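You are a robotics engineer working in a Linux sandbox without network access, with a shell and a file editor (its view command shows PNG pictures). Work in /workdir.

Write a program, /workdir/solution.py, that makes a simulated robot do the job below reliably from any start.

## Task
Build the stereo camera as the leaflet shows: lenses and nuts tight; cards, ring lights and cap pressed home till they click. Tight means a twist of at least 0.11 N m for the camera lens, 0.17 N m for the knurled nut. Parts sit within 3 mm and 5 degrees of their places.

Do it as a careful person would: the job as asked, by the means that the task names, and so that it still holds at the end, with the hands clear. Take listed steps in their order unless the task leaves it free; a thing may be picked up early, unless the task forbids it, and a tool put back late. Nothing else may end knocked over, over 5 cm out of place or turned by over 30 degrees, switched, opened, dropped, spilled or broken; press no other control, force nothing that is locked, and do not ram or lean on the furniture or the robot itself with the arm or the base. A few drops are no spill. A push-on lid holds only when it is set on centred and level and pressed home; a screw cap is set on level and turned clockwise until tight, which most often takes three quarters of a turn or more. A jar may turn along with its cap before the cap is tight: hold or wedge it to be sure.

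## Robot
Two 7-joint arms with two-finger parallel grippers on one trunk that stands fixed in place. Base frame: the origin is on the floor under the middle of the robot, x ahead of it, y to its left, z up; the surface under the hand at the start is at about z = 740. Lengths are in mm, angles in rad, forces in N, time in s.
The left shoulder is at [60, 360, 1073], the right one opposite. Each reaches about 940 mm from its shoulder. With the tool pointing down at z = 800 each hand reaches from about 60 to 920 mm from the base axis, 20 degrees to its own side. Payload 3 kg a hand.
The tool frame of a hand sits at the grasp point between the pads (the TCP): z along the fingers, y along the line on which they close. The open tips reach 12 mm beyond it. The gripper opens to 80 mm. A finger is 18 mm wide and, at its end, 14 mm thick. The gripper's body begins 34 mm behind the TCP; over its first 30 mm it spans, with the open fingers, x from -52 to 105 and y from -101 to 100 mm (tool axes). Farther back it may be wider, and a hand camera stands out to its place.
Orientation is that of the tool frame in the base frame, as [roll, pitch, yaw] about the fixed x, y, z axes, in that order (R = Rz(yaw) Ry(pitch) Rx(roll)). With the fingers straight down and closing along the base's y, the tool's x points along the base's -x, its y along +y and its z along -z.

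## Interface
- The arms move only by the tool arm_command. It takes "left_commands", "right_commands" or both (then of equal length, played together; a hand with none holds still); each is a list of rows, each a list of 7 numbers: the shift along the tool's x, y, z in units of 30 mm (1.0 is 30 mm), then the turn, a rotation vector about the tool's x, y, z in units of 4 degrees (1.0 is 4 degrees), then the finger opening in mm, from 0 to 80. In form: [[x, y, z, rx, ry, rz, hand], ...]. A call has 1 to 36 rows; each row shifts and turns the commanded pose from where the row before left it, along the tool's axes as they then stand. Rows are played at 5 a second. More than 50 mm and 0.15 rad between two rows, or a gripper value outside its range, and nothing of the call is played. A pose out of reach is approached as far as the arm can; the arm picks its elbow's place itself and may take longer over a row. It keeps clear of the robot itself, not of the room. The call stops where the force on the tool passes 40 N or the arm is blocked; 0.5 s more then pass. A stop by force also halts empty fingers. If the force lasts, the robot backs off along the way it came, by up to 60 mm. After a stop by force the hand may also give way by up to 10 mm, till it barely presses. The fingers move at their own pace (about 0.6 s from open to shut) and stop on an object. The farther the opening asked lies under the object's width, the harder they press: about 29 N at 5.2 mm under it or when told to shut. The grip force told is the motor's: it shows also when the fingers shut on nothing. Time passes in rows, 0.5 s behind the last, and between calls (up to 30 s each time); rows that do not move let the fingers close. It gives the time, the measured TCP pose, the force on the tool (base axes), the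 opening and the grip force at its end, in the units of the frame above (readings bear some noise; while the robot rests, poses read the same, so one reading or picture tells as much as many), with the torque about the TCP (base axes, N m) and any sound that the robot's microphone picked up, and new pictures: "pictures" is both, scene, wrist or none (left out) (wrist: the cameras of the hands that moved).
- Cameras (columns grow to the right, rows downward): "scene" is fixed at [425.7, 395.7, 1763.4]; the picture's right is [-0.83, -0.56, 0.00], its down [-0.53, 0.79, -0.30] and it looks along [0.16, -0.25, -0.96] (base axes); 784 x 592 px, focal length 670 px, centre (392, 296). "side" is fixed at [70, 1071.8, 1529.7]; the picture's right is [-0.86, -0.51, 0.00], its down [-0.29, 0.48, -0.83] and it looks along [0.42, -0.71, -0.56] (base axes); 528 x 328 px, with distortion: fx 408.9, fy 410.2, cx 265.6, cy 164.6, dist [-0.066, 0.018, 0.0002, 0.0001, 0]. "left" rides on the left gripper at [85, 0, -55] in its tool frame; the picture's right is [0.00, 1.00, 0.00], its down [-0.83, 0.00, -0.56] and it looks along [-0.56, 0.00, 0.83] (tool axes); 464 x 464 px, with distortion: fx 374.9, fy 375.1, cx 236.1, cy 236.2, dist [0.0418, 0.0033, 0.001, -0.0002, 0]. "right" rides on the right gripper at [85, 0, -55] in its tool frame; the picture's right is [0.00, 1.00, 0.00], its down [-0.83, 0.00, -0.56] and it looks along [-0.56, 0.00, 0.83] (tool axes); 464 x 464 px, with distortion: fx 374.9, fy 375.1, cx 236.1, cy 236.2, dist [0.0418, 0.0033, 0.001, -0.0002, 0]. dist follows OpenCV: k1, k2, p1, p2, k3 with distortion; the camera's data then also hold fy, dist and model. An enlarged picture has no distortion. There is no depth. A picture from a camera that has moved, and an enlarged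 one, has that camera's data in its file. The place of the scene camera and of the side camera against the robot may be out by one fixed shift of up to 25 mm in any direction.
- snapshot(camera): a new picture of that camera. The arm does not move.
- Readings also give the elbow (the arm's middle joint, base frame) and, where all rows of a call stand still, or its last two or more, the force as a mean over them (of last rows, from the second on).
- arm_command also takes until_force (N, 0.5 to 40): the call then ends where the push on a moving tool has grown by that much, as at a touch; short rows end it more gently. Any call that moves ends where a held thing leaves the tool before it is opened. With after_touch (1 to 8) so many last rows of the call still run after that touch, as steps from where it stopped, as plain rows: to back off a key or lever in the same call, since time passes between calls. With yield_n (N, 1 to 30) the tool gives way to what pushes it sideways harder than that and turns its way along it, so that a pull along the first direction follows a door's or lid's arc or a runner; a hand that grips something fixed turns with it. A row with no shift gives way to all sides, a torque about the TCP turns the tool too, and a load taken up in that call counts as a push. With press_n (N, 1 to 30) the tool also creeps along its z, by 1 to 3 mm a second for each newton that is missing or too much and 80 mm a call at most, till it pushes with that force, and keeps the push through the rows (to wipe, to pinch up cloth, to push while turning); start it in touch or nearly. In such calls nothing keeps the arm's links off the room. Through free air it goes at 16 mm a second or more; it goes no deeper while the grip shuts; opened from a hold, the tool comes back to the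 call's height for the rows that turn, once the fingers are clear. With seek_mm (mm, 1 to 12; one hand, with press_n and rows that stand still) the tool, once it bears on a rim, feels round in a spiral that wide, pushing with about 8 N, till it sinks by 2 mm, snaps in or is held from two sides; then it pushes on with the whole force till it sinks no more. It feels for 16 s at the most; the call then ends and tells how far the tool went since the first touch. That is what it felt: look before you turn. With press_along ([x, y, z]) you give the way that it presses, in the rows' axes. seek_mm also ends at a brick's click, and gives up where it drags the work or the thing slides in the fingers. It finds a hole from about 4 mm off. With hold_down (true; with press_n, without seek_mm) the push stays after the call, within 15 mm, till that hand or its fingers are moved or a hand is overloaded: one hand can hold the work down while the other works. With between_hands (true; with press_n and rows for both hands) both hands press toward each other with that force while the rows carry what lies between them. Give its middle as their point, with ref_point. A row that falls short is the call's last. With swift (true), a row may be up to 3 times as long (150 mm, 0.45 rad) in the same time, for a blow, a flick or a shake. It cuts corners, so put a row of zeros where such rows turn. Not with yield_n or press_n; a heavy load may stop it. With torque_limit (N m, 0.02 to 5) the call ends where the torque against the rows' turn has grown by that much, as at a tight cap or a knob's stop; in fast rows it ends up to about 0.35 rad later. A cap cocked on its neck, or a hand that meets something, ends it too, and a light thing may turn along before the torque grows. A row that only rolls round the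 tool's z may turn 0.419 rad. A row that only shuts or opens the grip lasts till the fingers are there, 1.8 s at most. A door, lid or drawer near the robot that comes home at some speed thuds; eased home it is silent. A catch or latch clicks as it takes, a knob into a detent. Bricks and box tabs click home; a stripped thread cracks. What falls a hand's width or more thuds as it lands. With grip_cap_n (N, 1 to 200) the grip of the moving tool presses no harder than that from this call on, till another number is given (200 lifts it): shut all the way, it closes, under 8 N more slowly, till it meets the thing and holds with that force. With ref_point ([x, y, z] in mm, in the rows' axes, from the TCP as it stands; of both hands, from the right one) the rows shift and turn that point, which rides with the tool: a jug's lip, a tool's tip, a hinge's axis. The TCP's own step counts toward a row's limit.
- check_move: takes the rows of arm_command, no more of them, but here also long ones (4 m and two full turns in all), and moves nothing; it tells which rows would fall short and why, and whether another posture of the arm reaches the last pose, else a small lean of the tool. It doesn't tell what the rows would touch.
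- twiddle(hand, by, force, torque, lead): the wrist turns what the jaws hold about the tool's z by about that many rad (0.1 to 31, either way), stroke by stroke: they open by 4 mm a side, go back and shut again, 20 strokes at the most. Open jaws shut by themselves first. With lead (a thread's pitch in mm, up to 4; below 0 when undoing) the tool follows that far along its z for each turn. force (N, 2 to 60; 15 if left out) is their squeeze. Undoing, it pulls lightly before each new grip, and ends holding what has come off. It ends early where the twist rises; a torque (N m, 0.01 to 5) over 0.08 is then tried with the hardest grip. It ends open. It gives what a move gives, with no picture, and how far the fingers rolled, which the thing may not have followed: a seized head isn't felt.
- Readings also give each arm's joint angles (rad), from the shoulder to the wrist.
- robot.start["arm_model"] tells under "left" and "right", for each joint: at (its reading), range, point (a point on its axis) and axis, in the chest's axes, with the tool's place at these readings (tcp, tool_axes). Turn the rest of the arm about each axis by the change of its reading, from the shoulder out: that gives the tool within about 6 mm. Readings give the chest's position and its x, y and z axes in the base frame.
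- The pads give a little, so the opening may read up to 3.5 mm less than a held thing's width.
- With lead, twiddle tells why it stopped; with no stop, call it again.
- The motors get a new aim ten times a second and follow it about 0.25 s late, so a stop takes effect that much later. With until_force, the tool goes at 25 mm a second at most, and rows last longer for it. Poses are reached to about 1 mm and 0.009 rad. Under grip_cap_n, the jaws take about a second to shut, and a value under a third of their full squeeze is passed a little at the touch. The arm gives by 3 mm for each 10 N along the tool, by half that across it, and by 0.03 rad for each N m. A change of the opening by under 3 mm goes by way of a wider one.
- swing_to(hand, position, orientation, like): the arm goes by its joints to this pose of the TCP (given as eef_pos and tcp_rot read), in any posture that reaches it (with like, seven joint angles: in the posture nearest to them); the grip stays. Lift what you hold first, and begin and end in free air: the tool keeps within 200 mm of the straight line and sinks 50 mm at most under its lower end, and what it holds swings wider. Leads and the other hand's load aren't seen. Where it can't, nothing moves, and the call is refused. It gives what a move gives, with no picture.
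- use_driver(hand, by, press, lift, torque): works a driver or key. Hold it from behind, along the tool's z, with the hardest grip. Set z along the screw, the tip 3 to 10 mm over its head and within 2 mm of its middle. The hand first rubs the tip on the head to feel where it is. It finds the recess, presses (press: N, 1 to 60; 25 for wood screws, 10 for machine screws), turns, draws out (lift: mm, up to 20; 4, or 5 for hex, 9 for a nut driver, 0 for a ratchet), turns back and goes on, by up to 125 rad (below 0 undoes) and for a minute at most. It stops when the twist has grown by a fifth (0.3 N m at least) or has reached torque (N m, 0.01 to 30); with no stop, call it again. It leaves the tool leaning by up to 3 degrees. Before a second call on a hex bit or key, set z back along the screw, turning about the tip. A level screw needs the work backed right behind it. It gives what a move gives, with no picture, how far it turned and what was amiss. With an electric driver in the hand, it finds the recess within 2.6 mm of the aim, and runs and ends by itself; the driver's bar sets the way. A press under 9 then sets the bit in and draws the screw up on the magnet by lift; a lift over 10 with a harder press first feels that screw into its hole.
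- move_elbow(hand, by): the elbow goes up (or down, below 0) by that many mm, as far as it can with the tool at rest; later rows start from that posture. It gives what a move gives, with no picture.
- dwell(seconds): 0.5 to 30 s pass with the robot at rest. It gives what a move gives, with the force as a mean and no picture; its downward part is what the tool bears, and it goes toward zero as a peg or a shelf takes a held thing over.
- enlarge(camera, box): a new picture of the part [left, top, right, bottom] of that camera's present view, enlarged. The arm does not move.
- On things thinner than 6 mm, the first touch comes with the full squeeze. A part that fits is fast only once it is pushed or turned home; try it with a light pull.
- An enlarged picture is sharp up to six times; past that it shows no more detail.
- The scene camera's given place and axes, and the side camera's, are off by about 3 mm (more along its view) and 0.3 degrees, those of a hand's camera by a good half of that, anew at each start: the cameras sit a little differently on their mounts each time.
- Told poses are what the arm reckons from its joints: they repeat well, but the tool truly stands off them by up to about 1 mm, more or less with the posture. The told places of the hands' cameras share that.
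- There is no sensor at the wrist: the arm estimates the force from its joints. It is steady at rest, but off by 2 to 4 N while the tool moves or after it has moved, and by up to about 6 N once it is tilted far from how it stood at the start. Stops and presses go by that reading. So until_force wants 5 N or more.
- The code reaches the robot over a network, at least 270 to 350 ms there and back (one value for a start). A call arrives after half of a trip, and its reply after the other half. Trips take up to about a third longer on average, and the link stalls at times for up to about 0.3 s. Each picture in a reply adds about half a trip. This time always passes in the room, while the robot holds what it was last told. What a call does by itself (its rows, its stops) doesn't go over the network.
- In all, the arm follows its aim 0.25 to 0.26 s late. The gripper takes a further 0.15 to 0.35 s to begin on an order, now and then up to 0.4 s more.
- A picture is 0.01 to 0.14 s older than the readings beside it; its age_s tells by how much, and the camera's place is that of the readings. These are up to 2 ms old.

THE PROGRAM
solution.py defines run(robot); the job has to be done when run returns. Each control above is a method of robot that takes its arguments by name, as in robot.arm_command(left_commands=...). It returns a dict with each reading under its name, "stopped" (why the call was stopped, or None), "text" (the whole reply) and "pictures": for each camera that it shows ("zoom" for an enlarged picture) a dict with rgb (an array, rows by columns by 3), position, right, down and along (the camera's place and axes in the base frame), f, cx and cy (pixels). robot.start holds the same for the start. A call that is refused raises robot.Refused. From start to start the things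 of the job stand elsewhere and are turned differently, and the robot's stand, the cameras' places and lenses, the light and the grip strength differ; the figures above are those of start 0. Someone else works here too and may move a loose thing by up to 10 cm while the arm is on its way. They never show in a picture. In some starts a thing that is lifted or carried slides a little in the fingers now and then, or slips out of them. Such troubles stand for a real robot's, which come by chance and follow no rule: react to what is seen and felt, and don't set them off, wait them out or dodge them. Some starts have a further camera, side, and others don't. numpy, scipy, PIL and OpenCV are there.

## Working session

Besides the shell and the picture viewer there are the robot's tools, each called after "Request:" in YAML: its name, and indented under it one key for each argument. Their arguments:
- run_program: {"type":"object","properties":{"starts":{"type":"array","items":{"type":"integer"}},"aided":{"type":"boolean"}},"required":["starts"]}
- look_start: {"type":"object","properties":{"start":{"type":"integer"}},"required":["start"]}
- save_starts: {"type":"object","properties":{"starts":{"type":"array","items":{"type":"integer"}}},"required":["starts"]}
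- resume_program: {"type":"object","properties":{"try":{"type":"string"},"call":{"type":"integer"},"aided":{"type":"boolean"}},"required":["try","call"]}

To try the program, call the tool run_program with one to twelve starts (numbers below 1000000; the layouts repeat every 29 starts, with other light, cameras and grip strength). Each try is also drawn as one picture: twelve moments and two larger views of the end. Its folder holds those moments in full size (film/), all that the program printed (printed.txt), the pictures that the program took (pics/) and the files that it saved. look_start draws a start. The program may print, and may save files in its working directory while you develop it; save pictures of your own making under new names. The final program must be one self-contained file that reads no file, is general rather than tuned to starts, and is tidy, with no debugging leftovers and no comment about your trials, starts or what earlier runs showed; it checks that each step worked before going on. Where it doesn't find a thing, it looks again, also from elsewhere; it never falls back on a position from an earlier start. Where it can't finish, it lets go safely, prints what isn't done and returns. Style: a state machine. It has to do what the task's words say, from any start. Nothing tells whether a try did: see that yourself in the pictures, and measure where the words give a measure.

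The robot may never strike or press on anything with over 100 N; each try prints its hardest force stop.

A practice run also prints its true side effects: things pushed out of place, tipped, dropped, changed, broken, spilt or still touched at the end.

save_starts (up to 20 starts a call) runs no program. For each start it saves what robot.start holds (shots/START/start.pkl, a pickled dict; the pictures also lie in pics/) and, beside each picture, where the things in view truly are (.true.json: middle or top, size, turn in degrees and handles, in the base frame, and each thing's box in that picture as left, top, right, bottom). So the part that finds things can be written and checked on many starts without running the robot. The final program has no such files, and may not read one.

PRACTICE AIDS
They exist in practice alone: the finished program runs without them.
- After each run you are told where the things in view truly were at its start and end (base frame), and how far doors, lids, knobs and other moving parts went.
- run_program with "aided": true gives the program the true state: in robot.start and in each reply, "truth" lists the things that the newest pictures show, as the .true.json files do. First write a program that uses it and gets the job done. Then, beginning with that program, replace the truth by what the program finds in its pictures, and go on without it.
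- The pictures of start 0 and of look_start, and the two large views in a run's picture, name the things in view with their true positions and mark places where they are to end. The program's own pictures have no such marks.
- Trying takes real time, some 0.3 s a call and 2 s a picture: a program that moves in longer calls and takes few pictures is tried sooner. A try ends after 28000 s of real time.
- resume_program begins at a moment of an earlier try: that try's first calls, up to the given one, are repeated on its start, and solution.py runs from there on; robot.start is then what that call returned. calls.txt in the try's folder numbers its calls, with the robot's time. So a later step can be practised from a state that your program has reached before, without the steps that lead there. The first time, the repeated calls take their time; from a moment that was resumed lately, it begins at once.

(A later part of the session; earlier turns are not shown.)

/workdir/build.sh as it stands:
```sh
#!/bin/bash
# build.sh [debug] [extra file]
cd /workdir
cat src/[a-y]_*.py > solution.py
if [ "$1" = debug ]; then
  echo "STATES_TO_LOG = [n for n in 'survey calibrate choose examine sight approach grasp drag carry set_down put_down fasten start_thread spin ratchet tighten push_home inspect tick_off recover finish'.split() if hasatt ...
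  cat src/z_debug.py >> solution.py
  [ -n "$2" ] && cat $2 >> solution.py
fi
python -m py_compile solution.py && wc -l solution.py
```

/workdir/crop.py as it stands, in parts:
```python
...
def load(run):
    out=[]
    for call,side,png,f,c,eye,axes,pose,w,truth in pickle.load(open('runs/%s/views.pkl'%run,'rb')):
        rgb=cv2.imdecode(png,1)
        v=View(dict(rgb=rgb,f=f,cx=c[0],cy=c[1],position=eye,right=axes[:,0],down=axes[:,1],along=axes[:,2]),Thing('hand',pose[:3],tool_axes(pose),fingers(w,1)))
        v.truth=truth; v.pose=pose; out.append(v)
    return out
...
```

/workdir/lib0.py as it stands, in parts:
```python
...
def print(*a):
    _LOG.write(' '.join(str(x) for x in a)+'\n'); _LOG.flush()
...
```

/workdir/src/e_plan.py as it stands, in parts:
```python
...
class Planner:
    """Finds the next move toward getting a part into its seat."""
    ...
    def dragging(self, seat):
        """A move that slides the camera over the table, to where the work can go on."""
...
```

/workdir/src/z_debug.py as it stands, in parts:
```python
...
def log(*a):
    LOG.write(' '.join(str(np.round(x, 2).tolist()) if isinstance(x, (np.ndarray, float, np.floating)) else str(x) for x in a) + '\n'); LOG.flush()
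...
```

```bash
cd /workdir && export OMP_NUM_THREADS=1 && python - <<'E'
import pickle
P={s:[round(x) for x in pickle.load(open(f'shots/{s}/start.pkl','rb'))['left_eef_pos']] for s in (20,49,78)}
Q={s:[round(x) for x in pickle.load(open(f'shots/{s}/start.pkl','rb'))['pictures']['scene']['position']] for s in (20,49,78)}
print(P,Q)
open('exp_drag.py','w').write('''
# harness: forced drags
_run, _next, _product = run, Planner.next_move, product
FORCE = set()
def next_move(s, seat):
    global product
    n = len(s.camera) - 1
    if n in FORCE:
        FORCE.discard(n)
        def product(*a, **k):
            items = list(_product(*a, **k))
            if a and isinstance(a[0], tuple) and a[0] == (50, 90, 140):
                items = [items[i] for i in RNG.permutation(16)]
            return items
        m = s.dragging(seat); product = _product
        log('   forced drag', n, bool(m))
        if m: return m
    return _next(s, seat)
Planner.next_move = next_move
def run(robot):
    global RNG
    key = np.array(robot.start['pictures']['scene']['position'])
    RNG = np.random.default_rng(int(abs(key.sum()) * 10))
    if np.abs(key - %s).max() < 2: Planner.forestalling = lambda s: None
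    elif np.abs(key - %s).max() > 2: FORCE.update([RNG.choice([1, 2]), RNG.choice([3, 5, 7]), RNG.choice([8, 9]), RNG.choice([10, 12, 14])])
    log('   force', FORCE)
    _run(robot)
''' % (Q[49],Q[78]))
E
./build.sh debug exp_drag.py && cat fake.py | head -60
```

```text
{20: [584, 168, 1080], 49: [652, 125, 1039], 78: [602, 188, 1040]} {20: [490, -41, 1815], 49: [994, -158, 1756], 78: [981, -80, 1770]}
2514 solution.py
"""Offline stand-in for the robot: kinematics, crude contact, own renderer. Smoke tests only."""
import sys,os,pickle,json,glob,runpy,numpy as np,cv2
from scipy.spatial.transform import Rotation
os.makedirs('/tmp/fk%s'%sys.argv[1],exist_ok=True); os.chdir('/tmp/fk%s'%sys.argv[1])
M=runpy.run_path('/workdir/solution.py'); globals().update({k:v for k,v in M.items() if not k.startswith('__')})
class Robot:
    class Refused(Exception): pass
    def __init__(s,n,events=''):
        T={}
        for f in glob.glob(f'/workdir/shots/{n}/pics/*.true.json'):
            for t in json.load(open(f))['things']: T[(t['name'],tuple(t['centre']))]=t
        s.things=[standing(NAME[t['name']],*t['centre'][:2],t['yaw'],t['foot_top_z'][0]) for t in T.values()]
        hood=s.get('hood')
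        s.fixed=[standing('holder',*np.mean([t.position[:2] for t in s.things if 'card' in t.kind],0),90),
                 leaflet_board((max(925,hood.position[0]+95,*[t.position[0]+80 for t in s.things if abs(t.position[1]-hood.position[1])<230]),hood.position[1]),0,410)]
        s.start=pickle.load(open('/workdir/shots/0/start.pkl','rb')); s.t=0; s.events=events.split(','); s.seated=[]
        s.p={h:np.array(s.start[h+'_eef_pos']) for h in('left','right')}; s.R={h:tool_axes(np.zeros(6)) for h in s.p}
        s.w={h:80. for h in s.p}; s.held={h:None for h in s.p}; s.tz=0; s.picks=0
    def get(s,k): return [t for t in s.things if t.kind==k][0]
    def support(s,t):
        b=s.get('base')
        for st in STEPS:
            if st[0]==t.kind and t is not b:
                q=nominal_seat(b,st)
                if np.linalg.norm(q.position[:2]-t.position[:2])<2: return q.position[2]+(THREADS[t.kind].travel if t.kind in THREADS else 0),True
        if 'card' in t.kind and s.fixed[0].distance(np.array([[*t.position[:2],742]]))[0]<0: return 745,False
        g=Ground([o for o in s.things+s.fixed if o is not t]); return g.heights[g.cells(t.outline())].max(),False
    def q7(s,h):
        sh=np.array([60,360 if h=='left' else -360]); b=np.degrees(np.arctan2(*(s.p[h][:2]-sh)[::-1]))
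        y=pose_from(s.p[h],s.R[h],b-(45 if h=='left' else -45))[3]; return float(np.radians(y-b))*(1 if h=='left' else -1)
    def twiddle(s,hand,**k):
        t=min((o for o in s.things if o.kind=='lens'),key=lambda o:np.linalg.norm(o.position-s.p[hand])); s.t+=40; t.position[2]=TABLE+SEATINGS[t.kind].height; s.held[hand]=None; s.w[hand]=45
        r=s.reply('stopped: the twist at the wrist rose to the torque asked for'); r['fingers rolled']=1; r['strokes']=1; return r
    def reply(s,stopped=None,text=''):
        r={'stopped':stopped,'text':text,'t':round(s.t,1)}
        for h in s.p:
            r.update({h+'_eef_pos':s.p[h].round(1).tolist(),h+'_tcp_rot':Rotation.from_matrix(s.R[h]).as_euler('xyz').round(3).tolist(),h+'_grip_width':s.w[h],h+'_grip_force':25*bool(s.held[h]),h+'_joint angles':[0]*6+[s.q7(h)],h+'_wrist_force':[0,0,0],h+'_wrist_torque':[0,0,s.tz]})
        return r
    def arm_command(s,left_commands=None,right_commands=None,swift=False,**k):
        h='left' if left_commands else 'right'; rows=left_commands or right_commands; s.t+=.9
        assert len(rows)<=36 and not(swift and 'press_n' in k); json.dumps([rows,k])
        for r in rows:
            d,a=np.linalg.norm(r[:3])*30,np.radians(np.linalg.norm(r[3:6])*4); m=3 if swift else 1
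            if d>50*m or a>.15*m: raise AssertionError('row too long %s'%r)
        for r in rows:
            s.t+=.2; p0,R0=s.p[h],s.R[h]; s.p[h]=p0+R0@np.array(r[:3])*30; s.R[h]=R0@Rotation.from_rotvec(np.array(r[3:6])*4,degrees=True).as_matrix()
            t=s.held[h]
            if t and r[6]>s.w[h]:
                s.held[h]=None; s.tz=0
                if t not in s.seated:
                    t.position[2],ok=s.support(t)
                    if ok: s.seated.append(t)
                t=None
            if not t:
                for o in s.things:
                    for g in GRIPS[o.kind]:
                        e=(o.position+[0,0,g.tips+13]-s.p[h])
                        if np.linalg.norm(e[:2])<6 and abs(e[2])<(9 if o.kind=='nut' else 4) and r[6]<g.width<=s.w[h]:
                            s.held[h]=o; s.w[h]=g.width; s.picks+=o not in s.seated; s.t+=.6
                if not s.held[h]: s.w[h]=r[6]
```

Request:
run_program:
  starts: [49,78,50,51,52,53,54,55,56,57,265,276]
  aided: true

```text
start 49: the program ran to its end; ended at 543 s after 213 calls; force stops 0; side effects: none; picture: runs/035_start49/film.png
truly, at the start (base frame, mm): camera base middle [680.0, 0.0, 752.0], turned -90.0 degrees; camera cube middle [598.0, 195.0, 759.0], turned 180.0 degrees; camera cube middle [571.0, 422.0, 759.0], turned 97.0 degrees; pattern projector middle [777.0, 159.0, 771.0], turned -167.0 degrees; camera hood middle [869.0, 30.0, 782.0], turned 85.0 degrees; lens filter middle [595.0, -311.0, 747.0], turned 0.0 degrees; lens filter middle [771.0, -308.0, 747.0], turned 157.0 degrees; image card middle [775.0, 260.0, 769.0], turned -90.0 degrees; power card middle [775.0, 320.0, 769.0], turned -90.0 degrees; camera lens middle [651.0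, -302.0, 755.0], turned -151.0 degrees; camera lens middle [596.0, -47.0, 755.0], turned 134.0 degrees; knurled nut middle [536.0, 210.0, 748.0], turned -171.0 degrees; ring light middle [595.0, -220.0, 749.0], turned -132.0 degrees; knurled nut middle [546.0, 65.0, 748.0], turned -115.0 degrees; ring light middle [642.0, -429.0, 749.0], turned -162.0 degrees; projector cap middle [751.0, -12.0, 747.0], turned 93.0 degrees
truly, at the end (base frame, mm): camera base middle [680.0, 0.0, 752.0], turned -90.0 degrees; camera cube middle [680.0, 75.0, 771.0], turned -179.0 degrees; camera cube middle [680.0, -75.0, 771.0], turned 2.0 degrees; pattern projector middle [680.0, 0.0, 783.0], turned 90.0 degrees; camera hood middle [804.0, 177.0, 787.0], turned 81.0 degrees; lens filter middle [595.0, -311.0, 747.0], turned 0.0 degrees; lens filter middle [771.0, -308.0, 747.0], turned 157.0 degrees; image card middle [680.0, 38.0, 776.0], turned -90.0 degrees; power card middle [680.0, -38.0, 776.0], turned -90.0 degrees; camera lens middle [680.0, 75.0, 801.0], turned -79.0 degrees; camera lens middle [680.0, -75.0, 801.0], turned -169.0 degrees; knurled nut middle [536.0, 210.0, 748.0], turned -171.0 degrees; ring light middle [595.0, -220.0, 749.0], turned -132.0 degrees; knurled nut middle [546.0, 65.0, 748.0], turned -115.0 degrees; ring light middle [642.0, -429.0, 749.0], turned -162.0 degrees; projector cap middle [751.0, -12.0, 747.0], turned 93.0 degrees
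Setback: the hood has left the fingers
Setback: there is no way to fetch a hood
Setback: there is no way to fetch a hood
Setback: there is no way to fetch a hood
Setback: there is no way to fetch a hood
Not done: hood
Not done: nut
Not done: nut
Not done: filter
Not done: filter
Not done: ring light
Not done: ring light
Not done: cap

start 78: the program ran to its end; ended at 1341 s after 514 calls; force stops 0; side effects: none; picture: runs/035_start78/film.png
truly, at the start (base frame, mm): camera base middle [680.0, 0.0, 752.0], turned -90.0 degrees; camera cube middle [598.0, 195.0, 759.0], turned -180.0 degrees; camera cube middle [571.0, 422.0, 759.0], turned 97.0 degrees; pattern projector middle [777.0, 159.0, 771.0], turned -167.0 degrees; camera hood middle [869.0, 30.0, 782.0], turned 85.0 degrees; lens filter middle [595.0, -311.0, 747.0], turned 0.0 degrees; lens filter middle [771.0, -308.0, 747.0], turned 157.0 degrees; image card middle [775.0, 260.0, 769.0], turned -90.0 degrees; power card middle [775.0, 320.0, 769.0], turned -90.0 degrees; camera lens middle [651.0, -302.0, 755.0], turned -151.0 degrees; camera lens middle [596.0, -46.0, 755.0], turned 134.0 degrees; knurled nut middle [536.0, 210.0, 748.0], turned -171.0 degrees; ring light middle [595.0, -220.0, 749.0], turned -132.0 degrees; knurled nut middle [546.0, 65.0, 748.0], turned -115.0 degrees; ring light middle [642.0, -429.0, 749.0], turned -162.0 degrees; projector cap middle [751.0, -12.0, 747.0], turned 93.0 degrees
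truly, at the end (base frame, mm): camera base middle [678.0, -2.0, 752.0], turned -90.0 degrees; camera cube middle [679.0, 74.0, 771.0], turned 180.0 degrees; camera cube middle [678.0, -77.0, 771.0], turned -1.0 degrees; pattern projector middle [679.0, -2.0, 783.0], turned 90.0 degrees; camera hood middle [679.0, -1.0, 794.0], turned 90.0 degrees; lens filter middle [680.0, 73.0, 837.0], turned 30.0 degrees; lens filter middle [679.0, -77.0, 837.0], turned -167.0 degrees; image card middle [679.0, 36.0, 776.0], turned -91.0 degrees; power card middle [678.0, -40.0, 776.0], turned -90.0 degrees; camera lens middle [679.0, 74.0, 801.0], turned -81.0 degrees; camera lens middle [678.0, -77.0, 801.0], turned -156.0 degrees; knurled nut middle [677.0, -142.0, 765.0], turned -136.0 degrees; ring light middle [680.0, 74.0, 839.0], turned -118.0 degrees; knurled nut middle [679.0, 138.0, 765.0], turned -146.0 degrees; ring light middle [679.0, -76.0, 839.0], turned -131.0 degrees; projector cap middle [679.0, -1.0, 838.0], turned 63.0 degrees
Setback: the cube has left the fingers
Setback: the hood has left the fingers
Setback: the hood has left the fingers
Setback: the filter is not where it was thought to be

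start 50: the program ran to its end; ended at 1316 s after 752 calls; force stops 0; side effects: none; picture: runs/035_start50/film.png
truly, at the start (base frame, mm): camera base middle [560.0, 179.0, 752.0], turned -91.0 degrees; camera cube middle [444.0, 510.0, 759.0], turned 4.0 degrees; camera cube middle [421.0, 413.0, 759.0], turned 83.0 degrees; pattern projector middle [583.0, 680.0, 771.0], turned 26.0 degrees; camera hood middle [704.0, 245.0, 782.0], turned -70.0 degrees; lens filter middle [508.0, -34.0, 747.0], turned 155.0 degrees; lens filter middle [696.0, -8.0, 747.0], turned -77.0 degrees; image card middle [675.0, 460.0, 769.0], turned -90.0 degrees; power card middle [675.0, 520.0, 769.0], turned -90.0 degrees; camera lens middle [455.0, -124.0, 755.0], turned 145.0 degrees; camera lens middle [438.0, 249.0, 755.0], turned -33.0 degrees; knurled nut middle [590.0, 384.0, 748.0], turned 22.0 degrees; ring light middle [545.0, -164.0, 749.0], turned -54.0 degrees; knurled nut middle [789.0, 460.0, 748.0], turned 178.0 degrees; ring light middle [462.0, 57.0, 749.0], turned -176.0 degrees; projector cap middle [699.0, -106.0, 747.0], turned -89.0 degrees
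truly, at the end (base frame, mm): camera base middle [559.0, 178.0, 752.0], turned -91.0 degrees; camera cube middle [387.0, 560.0, 755.0], turned 154.0 degrees; camera cube middle [421.0, 413.0, 759.0], turned 83.0 degrees; pattern projector middle [558.0, 178.0, 783.0], turned -91.0 degrees; camera hood middle [748.0, 255.0, 782.0], turned -70.0 degrees; lens filter middle [508.0, -34.0, 747.0], turned 155.0 degrees; lens filter middle [696.0, -8.0, 747.0], turned -77.0 degrees; image card middle [559.0, 216.0, 776.0], turned -91.0 degrees; power card middle [558.0, 140.0, 776.0], turned -91.0 degrees; camera lens middle [455.0, -124.0, 755.0], turned 145.0 degrees; camera lens middle [438.0, 249.0, 755.0], turned -33.0 degrees; knurled nut middle [590.0, 384.0, 748.0], turned 22.0 degrees; ring light middle [545.0, -164.0, 749.0], turned -54.0 degrees; knurled nut middle [789.0, 460.0, 748.0], turned 178.0 degrees; ring light middle [462.0, 57.0, 749.0], turned -176.0 degrees; projector cap middle [699.0, -106.0, 747.0], turned -89.0 degrees
Setback: the cube has left the fingers
Setback: the cube is not where it was thought to be
Setback: the cube is not where it was thought to be
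Setback: the cube is not where it was thought to be
Setback: the cube is not where it was thought to be
Setback: the cube is not where it was thought to be
Setback: the cube is not where it was thought to be
Setback: the cube is not where it was thought to be
Setback: the cube is not where it was thought to be
Setback: the cube is not where it was thought to be
Setback: the cube is not where it was thought to be
Setback: the cube is not where it was thought to be
Setback: the cube is not where it was thought to be
Setback: the cube is not where it was thought to be
Setback: the cube is not where it was thought to be
Setback: the cube is not where it was thought to be
Setback: the cube is not where it was thought to be
Not done: cube
Not done: cube
Not done: lens
Not done: lens
Not done: hood
Not done: nut
Not done: nut
Not done: filter
Not done: filter
Not done: ring light
Not done: ring light
Not done: cap

start 51: the program ran to its end; ended at 1167 s after 441 calls; force stops 0; side effects: none; picture: runs/035_start51/film.png
truly, at the start (base frame, mm): camera base middle [595.0, 75.0, 752.0], turned 93.0 degrees; camera cube middle [769.0, 442.0, 759.0], turned -108.0 degrees; camera cube middle [757.0, 338.0, 759.0], turned 92.0 degrees; pattern projector middle [809.0, 228.0, 771.0], turned 131.0 degrees; camera hood middle [698.0, 143.0, 782.0], turned -89.0 degrees; lens filter middle [476.0, -93.0, 747.0], turned -60.0 degrees; lens filter middle [446.0, 114.0, 747.0], turned -160.0 degrees; image card middle [675.0, 410.0, 769.0], turned -90.0 degrees; power card middle [675.0, 470.0, 769.0], turned -90.0 degrees; camera lens middle [495.0, -156.0, 755.0], turned -78.0 degrees; camera lens middle [773.0, -41.0, 755.0], turned 85.0 degrees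; knurled nut middle [424.0, 532.0, 748.0], turned -17.0 degrees; ring light middle [784.0, 77.0, 749.0], turned -174.0 degrees; knurled nut middle [574.0, 425.0, 748.0], turned 119.0 degrees; ring light middle [687.0, -163.0, 749.0], turned 94.0 degrees; projector cap middle [499.0, -254.0, 747.0], turned -128.0 degrees
truly, at the end (base frame, mm): camera base middle [724.0, 127.0, 752.0], turned 91.0 degrees; camera cube middle [725.0, 52.0, 771.0], turned -179.0 degrees; camera cube middle [722.0, 202.0, 771.0], turned 91.0 degrees; pattern projector middle [724.0, 127.0, 783.0], turned 91.0 degrees; camera hood middle [723.0, 126.0, 794.0], turned -89.0 degrees; lens filter middle [725.0, 50.0, 837.0], turned -45.0 degrees; lens filter middle [722.0, 200.0, 837.0], turned -143.0 degrees; image card middle [725.0, 89.0, 776.0], turned -88.0 degrees; power card middle [723.0, 165.0, 776.0], turned -88.0 degrees; camera lens middle [725.0, 52.0, 801.0], turned -18.0 degrees; camera lens middle [722.0, 202.0, 801.0], turned 142.0 degrees; knurled nut middle [727.0, -13.0, 765.0], turned -37.0 degrees; ring light middle [722.0, 201.0, 839.0], turned -157.0 degrees; knurled nut middle [720.0, 267.0, 765.0], turned 82.0 degrees; ring light middle [725.0, 51.0, 839.0], turned 110.0 degrees; projector cap middle [723.0, 126.0, 838.0], turned -82.0 degrees

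start 52: the program ran to its end; ended at 1232 s after 461 calls; force stops 0; side effects: none; picture: runs/035_start52/film.png
truly, at the start (base frame, mm): camera base middle [694.0, 4.0, 752.0], turned -91.0 degrees; camera cube middle [695.0, 413.0, 759.0], turned 98.0 degrees; camera cube middle [522.0, 92.0, 759.0], turned 122.0 degrees; pattern projector middle [609.0, 131.0, 771.0], turned 7.0 degrees; camera hood middle [800.0, 50.0, 782.0], turned -90.0 degrees; lens filter middle [565.0, -85.0, 747.0], turned -147.0 degrees; lens filter middle [755.0, -324.0, 747.0], turned 150.0 degrees; image card middle [775.0, 260.0, 769.0], turned -90.0 degrees; power card middle [775.0, 320.0, 769.0], turned -90.0 degrees; camera lens middle [823.0, -170.0, 755.0], turned -135.0 degrees; camera lens middle [683.0, -212.0, 755.0], turned -124.0 degrees; knurled nut middle [687.0, 492.0, 748.0], turned -65.0 degrees; ring light middle [634.0, -290.0, 749.0], turned 121.0 degrees; knurled nut middle [709.0, 367.0, 748.0], turned 8.0 degrees; ring light middle [553.0, -373.0, 749.0], turned 91.0 degrees; projector cap middle [549.0, -198.0, 747.0], turned -9.0 degrees
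truly, at the end (base frame, mm): camera base middle [711.0, -91.0, 752.0], turned -90.0 degrees; camera cube middle [711.0, -166.0, 771.0], turned 90.0 degrees; camera cube middle [710.0, -16.0, 771.0], turned 90.0 degrees; pattern projector middle [711.0, -91.0, 783.0], turned -90.0 degrees; camera hood middle [712.0, -90.0, 794.0], turned 90.0 degrees; lens filter middle [712.0, -165.0, 837.0], turned -147.0 degrees; lens filter middle [712.0, -14.0, 837.0], turned -180.0 degrees; image card middle [711.0, -53.0, 776.0], turned -90.0 degrees; power card middle [711.0, -129.0, 776.0], turned -90.0 degrees; camera lens middle [711.0, -166.0, 801.0], turned -79.0 degrees; camera lens middle [710.0, -16.0, 801.0], turned -68.0 degrees; knurled nut middle [711.0, -231.0, 765.0], turned -17.0 degrees; ring light middle [712.0, -165.0, 839.0], turned 136.0 degrees; knurled nut middle [711.0, 49.0, 765.0], turned -62.0 degrees; ring light middle [712.0, -15.0, 839.0], turned 130.0 degrees; projector cap middle [712.0, -90.0, 838.0], turned 7.0 degrees
Setback: the fingers did not get hold of the ring light
Setback: the ring light is not where it was thought to be

start 53: the program ran to its end; ended at 1060 s after 410 calls; force stops 0; side effects: none; picture: runs/035_start53/film.png
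truly, at the start (base frame, mm): camera base middle [665.0, 127.0, 752.0], turned -91.0 degrees; camera cube middle [750.0, 577.0, 759.0], turned -65.0 degrees; camera cube middle [562.0, 357.0, 759.0], turned 102.0 degrees; pattern projector middle [764.0, 488.0, 771.0], turned -144.0 degrees; camera hood middle [881.0, 73.0, 782.0], turned 95.0 degrees; lens filter middle [830.0, -290.0, 747.0], turned 179.0 degrees; lens filter middle [582.0, 40.0, 747.0], turned 141.0 degrees; image card middle [775.0, 360.0, 769.0], turned -90.0 degrees; power card middle [775.0, 420.0, 769.0], turned -90.0 degrees; camera lens middle [869.0, -127.0, 755.0], turned -153.0 degrees; camera lens middle [573.0, -183.0, 755.0], turned -75.0 degrees; knurled nut middle [634.0, 339.0, 748.0], turned -24.0 degrees; ring light middle [757.0, 65.0, 749.0], turned -4.0 degrees; knurled nut middle [636.0, 472.0, 748.0], turned 106.0 degrees; ring light middle [728.0, -177.0, 749.0], turned 102.0 degrees; projector cap middle [670.0, -310.0, 747.0], turned -62.0 degrees
truly, at the end (base frame, mm): camera base middle [726.0, 65.0, 752.0], turned -91.0 degrees; camera cube middle [725.0, -9.0, 771.0], turned -91.0 degrees; camera cube middle [727.0, 141.0, 771.0], turned 89.0 degrees; pattern projector middle [726.0, 66.0, 783.0], turned 89.0 degrees; camera hood middle [726.0, 66.0, 794.0], turned 89.0 degrees; lens filter middle [727.0, 141.0, 837.0], turned 178.0 degrees; lens filter middle [725.0, -9.0, 837.0], turned 156.0 degrees; image card middle [726.0, 103.0, 776.0], turned -91.0 degrees; power card middle [725.0, 27.0, 776.0], turned -91.0 degrees; camera lens middle [725.0, -9.0, 801.0], turned -82.0 degrees; camera lens middle [727.0, 141.0, 801.0], turned -5.0 degrees; knurled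 nut middle [724.0, -75.0, 765.0], turned -12.0 degrees; ring light middle [724.0, -9.0, 839.0], turned 86.0 degrees; knurled nut middle [728.0, 205.0, 765.0], turned 49.0 degrees; ring light middle [727.0, 141.0, 839.0], turned 101.0 degrees; projector cap middle [726.0, 66.0, 838.0], turned -33.0 degrees

start 54: the program ran to its end; ended at 1204 s after 477 calls; force stops 0; side effects: none; picture: runs/035_start54/film.png
truly, at the start (base frame, mm): camera base middle [680.0, 100.0, 752.0], turned -90.0 degrees; camera cube middle [585.0, 116.0, 759.0], turned -33.0 degrees; camera cube middle [520.0, 89.0, 759.0], turned -161.0 degrees; pattern projector middle [563.0, 203.0, 771.0], turned 52.0 degrees; camera hood middle [783.0, 103.0, 782.0], turned -86.0 degrees; lens filter middle [897.0, -162.0, 747.0], turned 141.0 degrees; lens filter middle [563.0, -69.0, 747.0], turned -101.0 degrees; image card middle [775.0, 360.0, 769.0], turned -90.0 degrees; power card middle [775.0, 420.0, 769.0], turned -90.0 degrees; camera lens middle [694.0, -110.0, 755.0], turned -15.0 degrees; camera lens middle [716.0, -161.0, 755.0], turned -5.0 degrees; knurled nut middle [678.0, 394.0, 748.0], turned -148.0 degrees; ring light middle [817.0, -125.0, 749.0], turned -143.0 degrees; knurled nut middle [710.0, 310.0, 748.0], turned -75.0 degrees; ring light middle [583.0, -163.0, 749.0], turned -147.0 degrees; projector cap middle [664.0, -260.0, 747.0], turned 108.0 degrees
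truly, at the end (base frame, mm): camera base middle [709.0, -2.0, 752.0], turned -90.0 degrees; camera cube middle [708.0, -77.0, 771.0], turned -90.0 degrees; camera cube middle [709.0, 73.0, 771.0], turned 180.0 degrees; pattern projector middle [708.0, -2.0, 783.0], turned -90.0 degrees; camera hood middle [709.0, -1.0, 794.0], turned -91.0 degrees; lens filter middle [708.0, -76.0, 837.0], turned 171.0 degrees; lens filter middle [711.0, 75.0, 837.0], turned -117.0 degrees; image card middle [709.0, 36.0, 776.0], turned -90.0 degrees; power card middle [708.0, -40.0, 776.0], turned -90.0 degrees; camera lens middle [709.0, 73.0, 801.0], turned 43.0 degrees; camera lens middle [708.0, -77.0, 801.0], turned 49.0 degrees; knurled nut middle [708.0, -142.0, 765.0], turned -105.0 degrees; ring light middle [708.0, -76.0, 839.0], turned -84.0 degrees; knurled nut middle [709.0, 138.0, 765.0], turned -158.0 degrees; ring light middle [710.0, 74.0, 839.0], turned -133.0 degrees; projector cap middle [709.0, -1.0, 838.0], turned 123.0 degrees
Setback: the projector has left the fingers

start 55: the program ran to its end; ended at 1513 s after 616 calls; force stops 0; side effects: none; picture: runs/035_start55/film.png
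truly, at the start (base frame, mm): camera base middle [744.0, 79.0, 752.0], turned -90.0 degrees; camera cube middle [585.0, 119.0, 759.0], turned -141.0 degrees; camera cube middle [847.0, 487.0, 759.0], turned 32.0 degrees; pattern projector middle [644.0, 128.0, 771.0], turned -123.0 degrees; camera hood middle [837.0, 117.0, 782.0], turned -91.0 degrees; lens filter middle [626.0, -164.0, 747.0], turned 73.0 degrees; lens filter middle [832.0, -341.0, 747.0], turned -62.0 degrees; image card middle [825.0, 360.0, 769.0], turned -90.0 degrees; power card middle [825.0, 420.0, 769.0], turned -90.0 degrees; camera lens middle [656.0, 51.0, 755.0], turned -85.0 degrees; camera lens middle [624.0, -24.0, 755.0], turned -26.0 degrees; knurled nut middle [652.0, 279.0, 748.0], turned -142.0 degrees; ring light middle [697.0, -247.0, 749.0], turned 9.0 degrees; knurled nut middle [740.0, 391.0, 748.0], turned 34.0 degrees; ring light middle [901.0, -192.0, 749.0], turned -107.0 degrees; projector cap middle [626.0, -234.0, 747.0], turned -88.0 degrees
truly, at the end (base frame, mm): camera base middle [700.0, 79.0, 752.0], turned -90.0 degrees; camera cube middle [700.0, 154.0, 771.0], turned -180.0 degrees; camera cube middle [701.0, 4.0, 771.0], turned 90.0 degrees; pattern projector middle [701.0, 79.0, 783.0], turned -90.0 degrees; camera hood middle [701.0, 80.0, 794.0], turned -90.0 degrees; lens filter middle [626.0, -164.0, 747.0], turned 73.0 degrees; lens filter middle [832.0, -341.0, 747.0], turned -62.0 degrees; image card middle [700.0, 117.0, 776.0], turned -90.0 degrees; power card middle [701.0, 41.0, 776.0], turned -90.0 degrees; camera lens middle [701.0, 4.0, 801.0], turned -106.0 degrees; camera lens middle [700.0, 154.0, 801.0], turned 38.0 degrees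; knurled nut middle [705.0, -49.0, 769.0], turned -54.0 degrees; ring light middle [697.0, -247.0, 749.0], turned 9.0 degrees; knurled nut middle [699.0, 219.0, 765.0], turned -37.0 degrees; ring light middle [901.0, -192.0, 749.0], turned -107.0 degrees; projector cap middle [626.0, -234.0, 747.0], turned -88.0 degrees
Setback: the fingers did not get hold of the lens
Setback: the lens is not where it was thought to be
Setback: the nut does not go in
Setback: the nut does not go in
Setback: the nut does not go in
Setback: the nut does not go in
Setback: the nut does not go in
Setback: the nut does not go in
Setback: the nut does not go in
Setback: the nut does not go in
Setback: the nut does not go in
Setback: the nut does not go in
Setback: the nut does not go in
Setback: the nut does not go in
Setback: the nut does not go in
Setback: the nut does not go in
Setback: the nut does not go in
Setback: the nut does not go in
Setback: the nut does not go in
Not done: nut
Not done: filter
Not done: filter
Not done: ring light
Not done: ring light
Not done: cap

start 56: the program ran to its end; ended at 1551 s after 642 calls; force stops 0; side effects: none; picture: runs/035_start56/film.png
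truly, at the start (base frame, mm): camera base middle [644.0, 119.0, 752.0], turned -80.0 degrees; camera cube middle [599.0, 583.0, 759.0], turned -42.0 degrees; camera cube middle [470.0, 281.0, 759.0], turned 33.0 degrees; pattern projector middle [685.0, 478.0, 771.0], turned -49.0 degrees; camera hood middle [802.0, 97.0, 782.0], turned 101.0 degrees; lens filter middle [577.0, -226.0, 747.0], turned 95.0 degrees; lens filter middle [521.0, 150.0, 747.0], turned 47.0 degrees; image card middle [725.0, 360.0, 769.0], turned -90.0 degrees; power card middle [725.0, 420.0, 769.0], turned -90.0 degrees; camera lens middle [535.0, -312.0, 755.0], turned 117.0 degrees; camera lens middle [555.0, -105.0, 755.0], turned -68.0 degrees; knurled nut middle [540.0, 355.0, 748.0], turned -107.0 degrees; ring light middle [709.0, -314.0, 749.0], turned -128.0 degrees; knurled nut middle [851.0, 347.0, 748.0], turned 142.0 degrees; ring light middle [744.0, -127.0, 749.0], turned 3.0 degrees; projector cap middle [514.0, 69.0, 747.0], turned 135.0 degrees
truly, at the end (base frame, mm): camera base middle [612.0, 108.0, 752.0], turned -82.0 degrees; camera cube middle [622.0, 33.0, 771.0], turned -82.0 degrees; camera cube middle [602.0, 182.0, 771.0], turned 8.0 degrees; pattern projector middle [612.0, 107.0, 783.0], turned -82.0 degrees; camera hood middle [612.0, 109.0, 794.0], turned 98.0 degrees; lens filter middle [602.0, 182.0, 837.0], turned 116.0 degrees; lens filter middle [623.0, 35.0, 837.0], turned 116.0 degrees; image card middle [607.0, 145.0, 776.0], turned -82.0 degrees; power card middle [617.0, 70.0, 776.0], turned -82.0 degrees; camera lens middle [622.0, 33.0, 801.0], turned -164.0 degrees; camera lens middle [602.0, 182.0, 801.0], turned -6.0 degrees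; knurled nut middle [631.0, -31.0, 765.0], turned -38.0 degrees; ring light middle [623.0, 34.0, 839.0], turned -105.0 degrees; knurled nut middle [592.0, 246.0, 765.0], turned 127.0 degrees; ring light middle [602.0, 183.0, 839.0], turned 27.0 degrees; projector cap middle [612.0, 109.0, 838.0], turned 79.0 degrees
Setback: the hood has left the fingers
Setback: the nut has left the fingers
Setback: the nut is not where it was thought to be
Setback: the nut is not where it was thought to be
Setback: the nut has left the fingers
Setback: the nut has left the fingers

start 57: the program ran to its end; ended at 1375 s after 561 calls; force stops 0; side effects: none; picture: runs/035_start57/film.png
truly, at the start (base frame, mm): camera base middle [645.0, 108.0, 752.0], turned -94.0 degrees; camera cube middle [535.0, 393.0, 759.0], turned -109.0 degrees; camera cube middle [655.0, 379.0, 759.0], turned 52.0 degrees; pattern projector middle [831.0, 267.0, 771.0], turned -45.0 degrees; camera hood middle [787.0, -67.0, 782.0], turned -89.0 degrees; lens filter middle [547.0, 13.0, 747.0], turned -78.0 degrees; lens filter middle [646.0, -403.0, 747.0], turned -22.0 degrees; image card middle [725.0, 360.0, 769.0], turned -90.0 degrees; power card middle [725.0, 420.0, 769.0], turned -90.0 degrees; camera lens middle [547.0, 77.0, 755.0], turned 171.0 degrees; camera lens middle [641.0, -130.0, 755.0], turned 152.0 degrees; knurled nut middle [780.0, 384.0, 748.0], turned 46.0 degrees; ring light middle [599.0, -236.0, 749.0], turned 58.0 degrees; knurled nut middle [531.0, 209.0, 748.0], turned 62.0 degrees; ring light middle [702.0, -272.0, 749.0], turned -36.0 degrees; projector cap middle [503.0, -345.0, 747.0], turned 164.0 degrees
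truly, at the end (base frame, mm): camera base middle [761.0, 61.0, 752.0], turned -95.0 degrees; camera cube middle [767.0, 136.0, 771.0], turned 175.0 degrees; camera cube middle [755.0, -14.0, 771.0], turned 85.0 degrees; pattern projector middle [761.0, 61.0, 783.0], turned -95.0 degrees; camera hood middle [762.0, 62.0, 794.0], turned -95.0 degrees; lens filter middle [768.0, 137.0, 837.0], turned -68.0 degrees; lens filter middle [755.0, -12.0, 837.0], turned 18.0 degrees; image card middle [764.0, 99.0, 776.0], turned -94.0 degrees; power card middle [758.0, 23.0, 776.0], turned -95.0 degrees; camera lens middle [767.0, 136.0, 801.0], turned -138.0 degrees; camera lens middle [755.0, -14.0, 801.0], turned -153.0 degrees; knurled nut middle [773.0, 201.0, 765.0], turned -20.0 degrees; ring light middle [768.0, 137.0, 839.0], turned 29.0 degrees; knurled nut middle [750.0, -78.0, 765.0], turned -127.0 degrees; ring light middle [756.0, -13.0, 839.0], turned -11.0 degrees; projector cap middle [762.0, 62.0, 838.0], turned 174.0 degrees
Setback: the cube has left the fingers
Setback: the nut has left the fingers
Setback: the ring light has left the fingers

start 265: the program ran to its end; ended at 1154 s after 443 calls; force stops 0; side effects: none; picture: runs/035_start265/film.png
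truly, at the start (base frame, mm): camera base middle [680.0, 50.0, 752.0], turned -90.0 degrees; camera cube middle [547.0, 12.0, 759.0], turned 135.0 degrees; camera cube middle [636.0, 334.0, 759.0], turned -175.0 degrees; pattern projector middle [875.0, 328.0, 771.0], turned -141.0 degrees; camera hood middle [864.0, 83.0, 782.0], turned -73.0 degrees; lens filter middle [683.0, -404.0, 747.0], turned -171.0 degrees; lens filter middle [669.0, -210.0, 747.0], turned -12.0 degrees; image card middle [775.0, 310.0, 769.0], turned -90.0 degrees; power card middle [775.0, 370.0, 769.0], turned -90.0 degrees; camera lens middle [605.0, 16.0, 755.0], turned 44.0 degrees; camera lens middle [585.0, -290.0, 755.0], turned -11.0 degrees; knurled nut middle [550.0, 181.0, 748.0], turned 39.0 degrees; ring light middle [553.0, -78.0, 749.0], turned 178.0 degrees; knurled nut middle [908.0, 389.0, 748.0], turned 93.0 degrees; ring light middle [835.0, -240.0, 749.0], turned -14.0 degrees; projector cap middle [727.0, -197.0, 747.0], turned 31.0 degrees
truly, at the end (base frame, mm): camera base middle [685.0, 74.0, 752.0], turned -91.0 degrees; camera cube middle [683.0, -1.0, 771.0], turned 179.0 degrees; camera cube middle [686.0, 149.0, 771.0], turned 179.0 degrees; pattern projector middle [684.0, 74.0, 783.0], turned -91.0 degrees; camera hood middle [685.0, 75.0, 794.0], turned -91.0 degrees; lens filter middle [687.0, 150.0, 837.0], turned -143.0 degrees; lens filter middle [683.0, 0.0, 837.0], turned 0.0 degrees; image card middle [685.0, 112.0, 776.0], turned -91.0 degrees; power card middle [684.0, 36.0, 776.0], turned -91.0 degrees; camera lens middle [686.0, 149.0, 801.0], turned 130.0 degrees; camera lens middle [683.0, -1.0, 801.0], turned 64.0 degrees; knurled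 nut middle [687.0, 214.0, 765.0], turned 6.0 degrees; ring light middle [687.0, 150.0, 839.0], turned -158.0 degrees; knurled nut middle [682.0, -66.0, 765.0], turned 108.0 degrees; ring light middle [683.0, 0.0, 839.0], turned 29.0 degrees; projector cap middle [685.0, 75.0, 838.0], turned 45.0 degrees

start 276: the program ran to its end; ended at 1116 s after 401 calls; force stops 0; side effects: none; picture: runs/035_start276/film.png
truly, at the start (base frame, mm): camera base middle [685.0, 78.0, 752.0], turned 92.0 degrees; camera cube middle [845.0, 264.0, 759.0], turned -154.0 degrees; camera cube middle [606.0, 180.0, 759.0], turned 22.0 degrees; pattern projector middle [652.0, 351.0, 771.0], turned 61.0 degrees; camera hood middle [867.0, -53.0, 782.0], turned 91.0 degrees; lens filter middle [678.0, -312.0, 747.0], turned -87.0 degrees; lens filter middle [750.0, -248.0, 747.0], turned 61.0 degrees; image card middle [775.0, 260.0, 769.0], turned -90.0 degrees; power card middle [775.0, 320.0, 769.0], turned -90.0 degrees; camera lens middle [550.0, 30.0, 755.0], turned 160.0 degrees; camera lens middle [621.0, -269.0, 755.0], turned 93.0 degrees; knurled nut middle [722.0, 418.0, 748.0], turned 136.0 degrees; ring light middle [627.0, -452.0, 749.0], turned 102.0 degrees; knurled nut middle [528.0, 95.0, 748.0], turned 125.0 degrees; ring light middle [779.0, -105.0, 749.0], turned -10.0 degrees; projector cap middle [667.0, -168.0, 747.0], turned 155.0 degrees
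truly, at the end (base frame, mm): camera base middle [644.0, 237.0, 752.0], turned 92.0 degrees; camera cube middle [642.0, 312.0, 771.0], turned 92.0 degrees; camera cube middle [646.0, 162.0, 771.0], turned 2.0 degrees; pattern projector middle [644.0, 237.0, 783.0], turned 92.0 degrees; camera hood middle [644.0, 236.0, 794.0], turned 91.0 degrees; lens filter middle [646.0, 161.0, 837.0], turned -42.0 degrees; lens filter middle [642.0, 311.0, 837.0], turned 76.0 degrees; image card middle [645.0, 199.0, 776.0], turned -88.0 degrees; power card middle [643.0, 275.0, 776.0], turned -89.0 degrees; camera lens middle [642.0, 312.0, 801.0], turned -97.0 degrees; camera lens middle [646.0, 162.0, 801.0], turned 151.0 degrees; knurled nut middle [640.0, 377.0, 765.0], turned 63.0 degrees; ring light middle [642.0, 311.0, 839.0], turned 164.0 degrees; knurled nut middle [648.0, 97.0, 765.0], turned 173.0 degrees; ring light middle [646.0, 161.0, 839.0], turned 7.0 degrees; projector cap middle [644.0, 236.0, 838.0], turned -83.0 degrees
```

```bash
cd /workdir && ls && wc -l src/*.py && cat build.sh
```

```text
__pycache__
brief.sh
build.sh
collect1.py
crop.py
dev.py
drops.py
ed.py
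exp2.py
exp3.py
exp_common.py
exp_drag.py
exp_drop.py
exp_head.py
exp_hood.py
exp_nut.py
exp_slip.py
exp_tight.py
fake.py
fin.py
fk.py
leaf.py
lib0.py
lib1.py
meas.py
mkrooms.py
mont.py
pics
rat.py
rect.py
rooms.pkl
runs
sd.py
sd2.py
seg.sh
short.sh
shots
slides.py
slips.py
solution.py
solution_032.py
src
src_017
src_019
src_024
src_027
src_029
src_030
src_032
start0
t1.py
t10.py
t11.py
t12.py
t13.py
t14.py
t15.py
t16.py
t17.py
t18.py
t19.py
t2.py
t20.py
t21.py
t22.py
t23.py
t24.py
t25.py
t3.py
t4.py
t5.py
t6.py
t7.py
t8.py
t9.py
tab.py
v
viewdata.py
viewsurvey.py
why.sh
   272 src/a_shapes.py
   249 src/b_vision.py
   201 src/c_survey.py
   213 src/c_tumbled.py
   229 src/d_arm.py
   611 src/e_plan.py
   634 src/f_build.py
    77 src/z_debug.py
  2486 total
#!/bin/bash
# build.sh [debug] [extra file]
cd /workdir
cat src/[a-y]_*.py > solution.py
if [ "$1" = debug ]; then
  echo "STATES_TO_LOG = [n for n in 'survey calibrate choose examine sight approach grasp drag carry set_down put_down fasten start_thread spin ratchet tighten push_home inspect tick_off recover finish'.split() if hasattr(Builder, n)]" >> solution.py
  cat src/z_debug.py >> solution.py
  [ -n "$2" ] && cat $2 >> solution.py
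fi
python -m py_compile solution.py && wc -l solution.py
```

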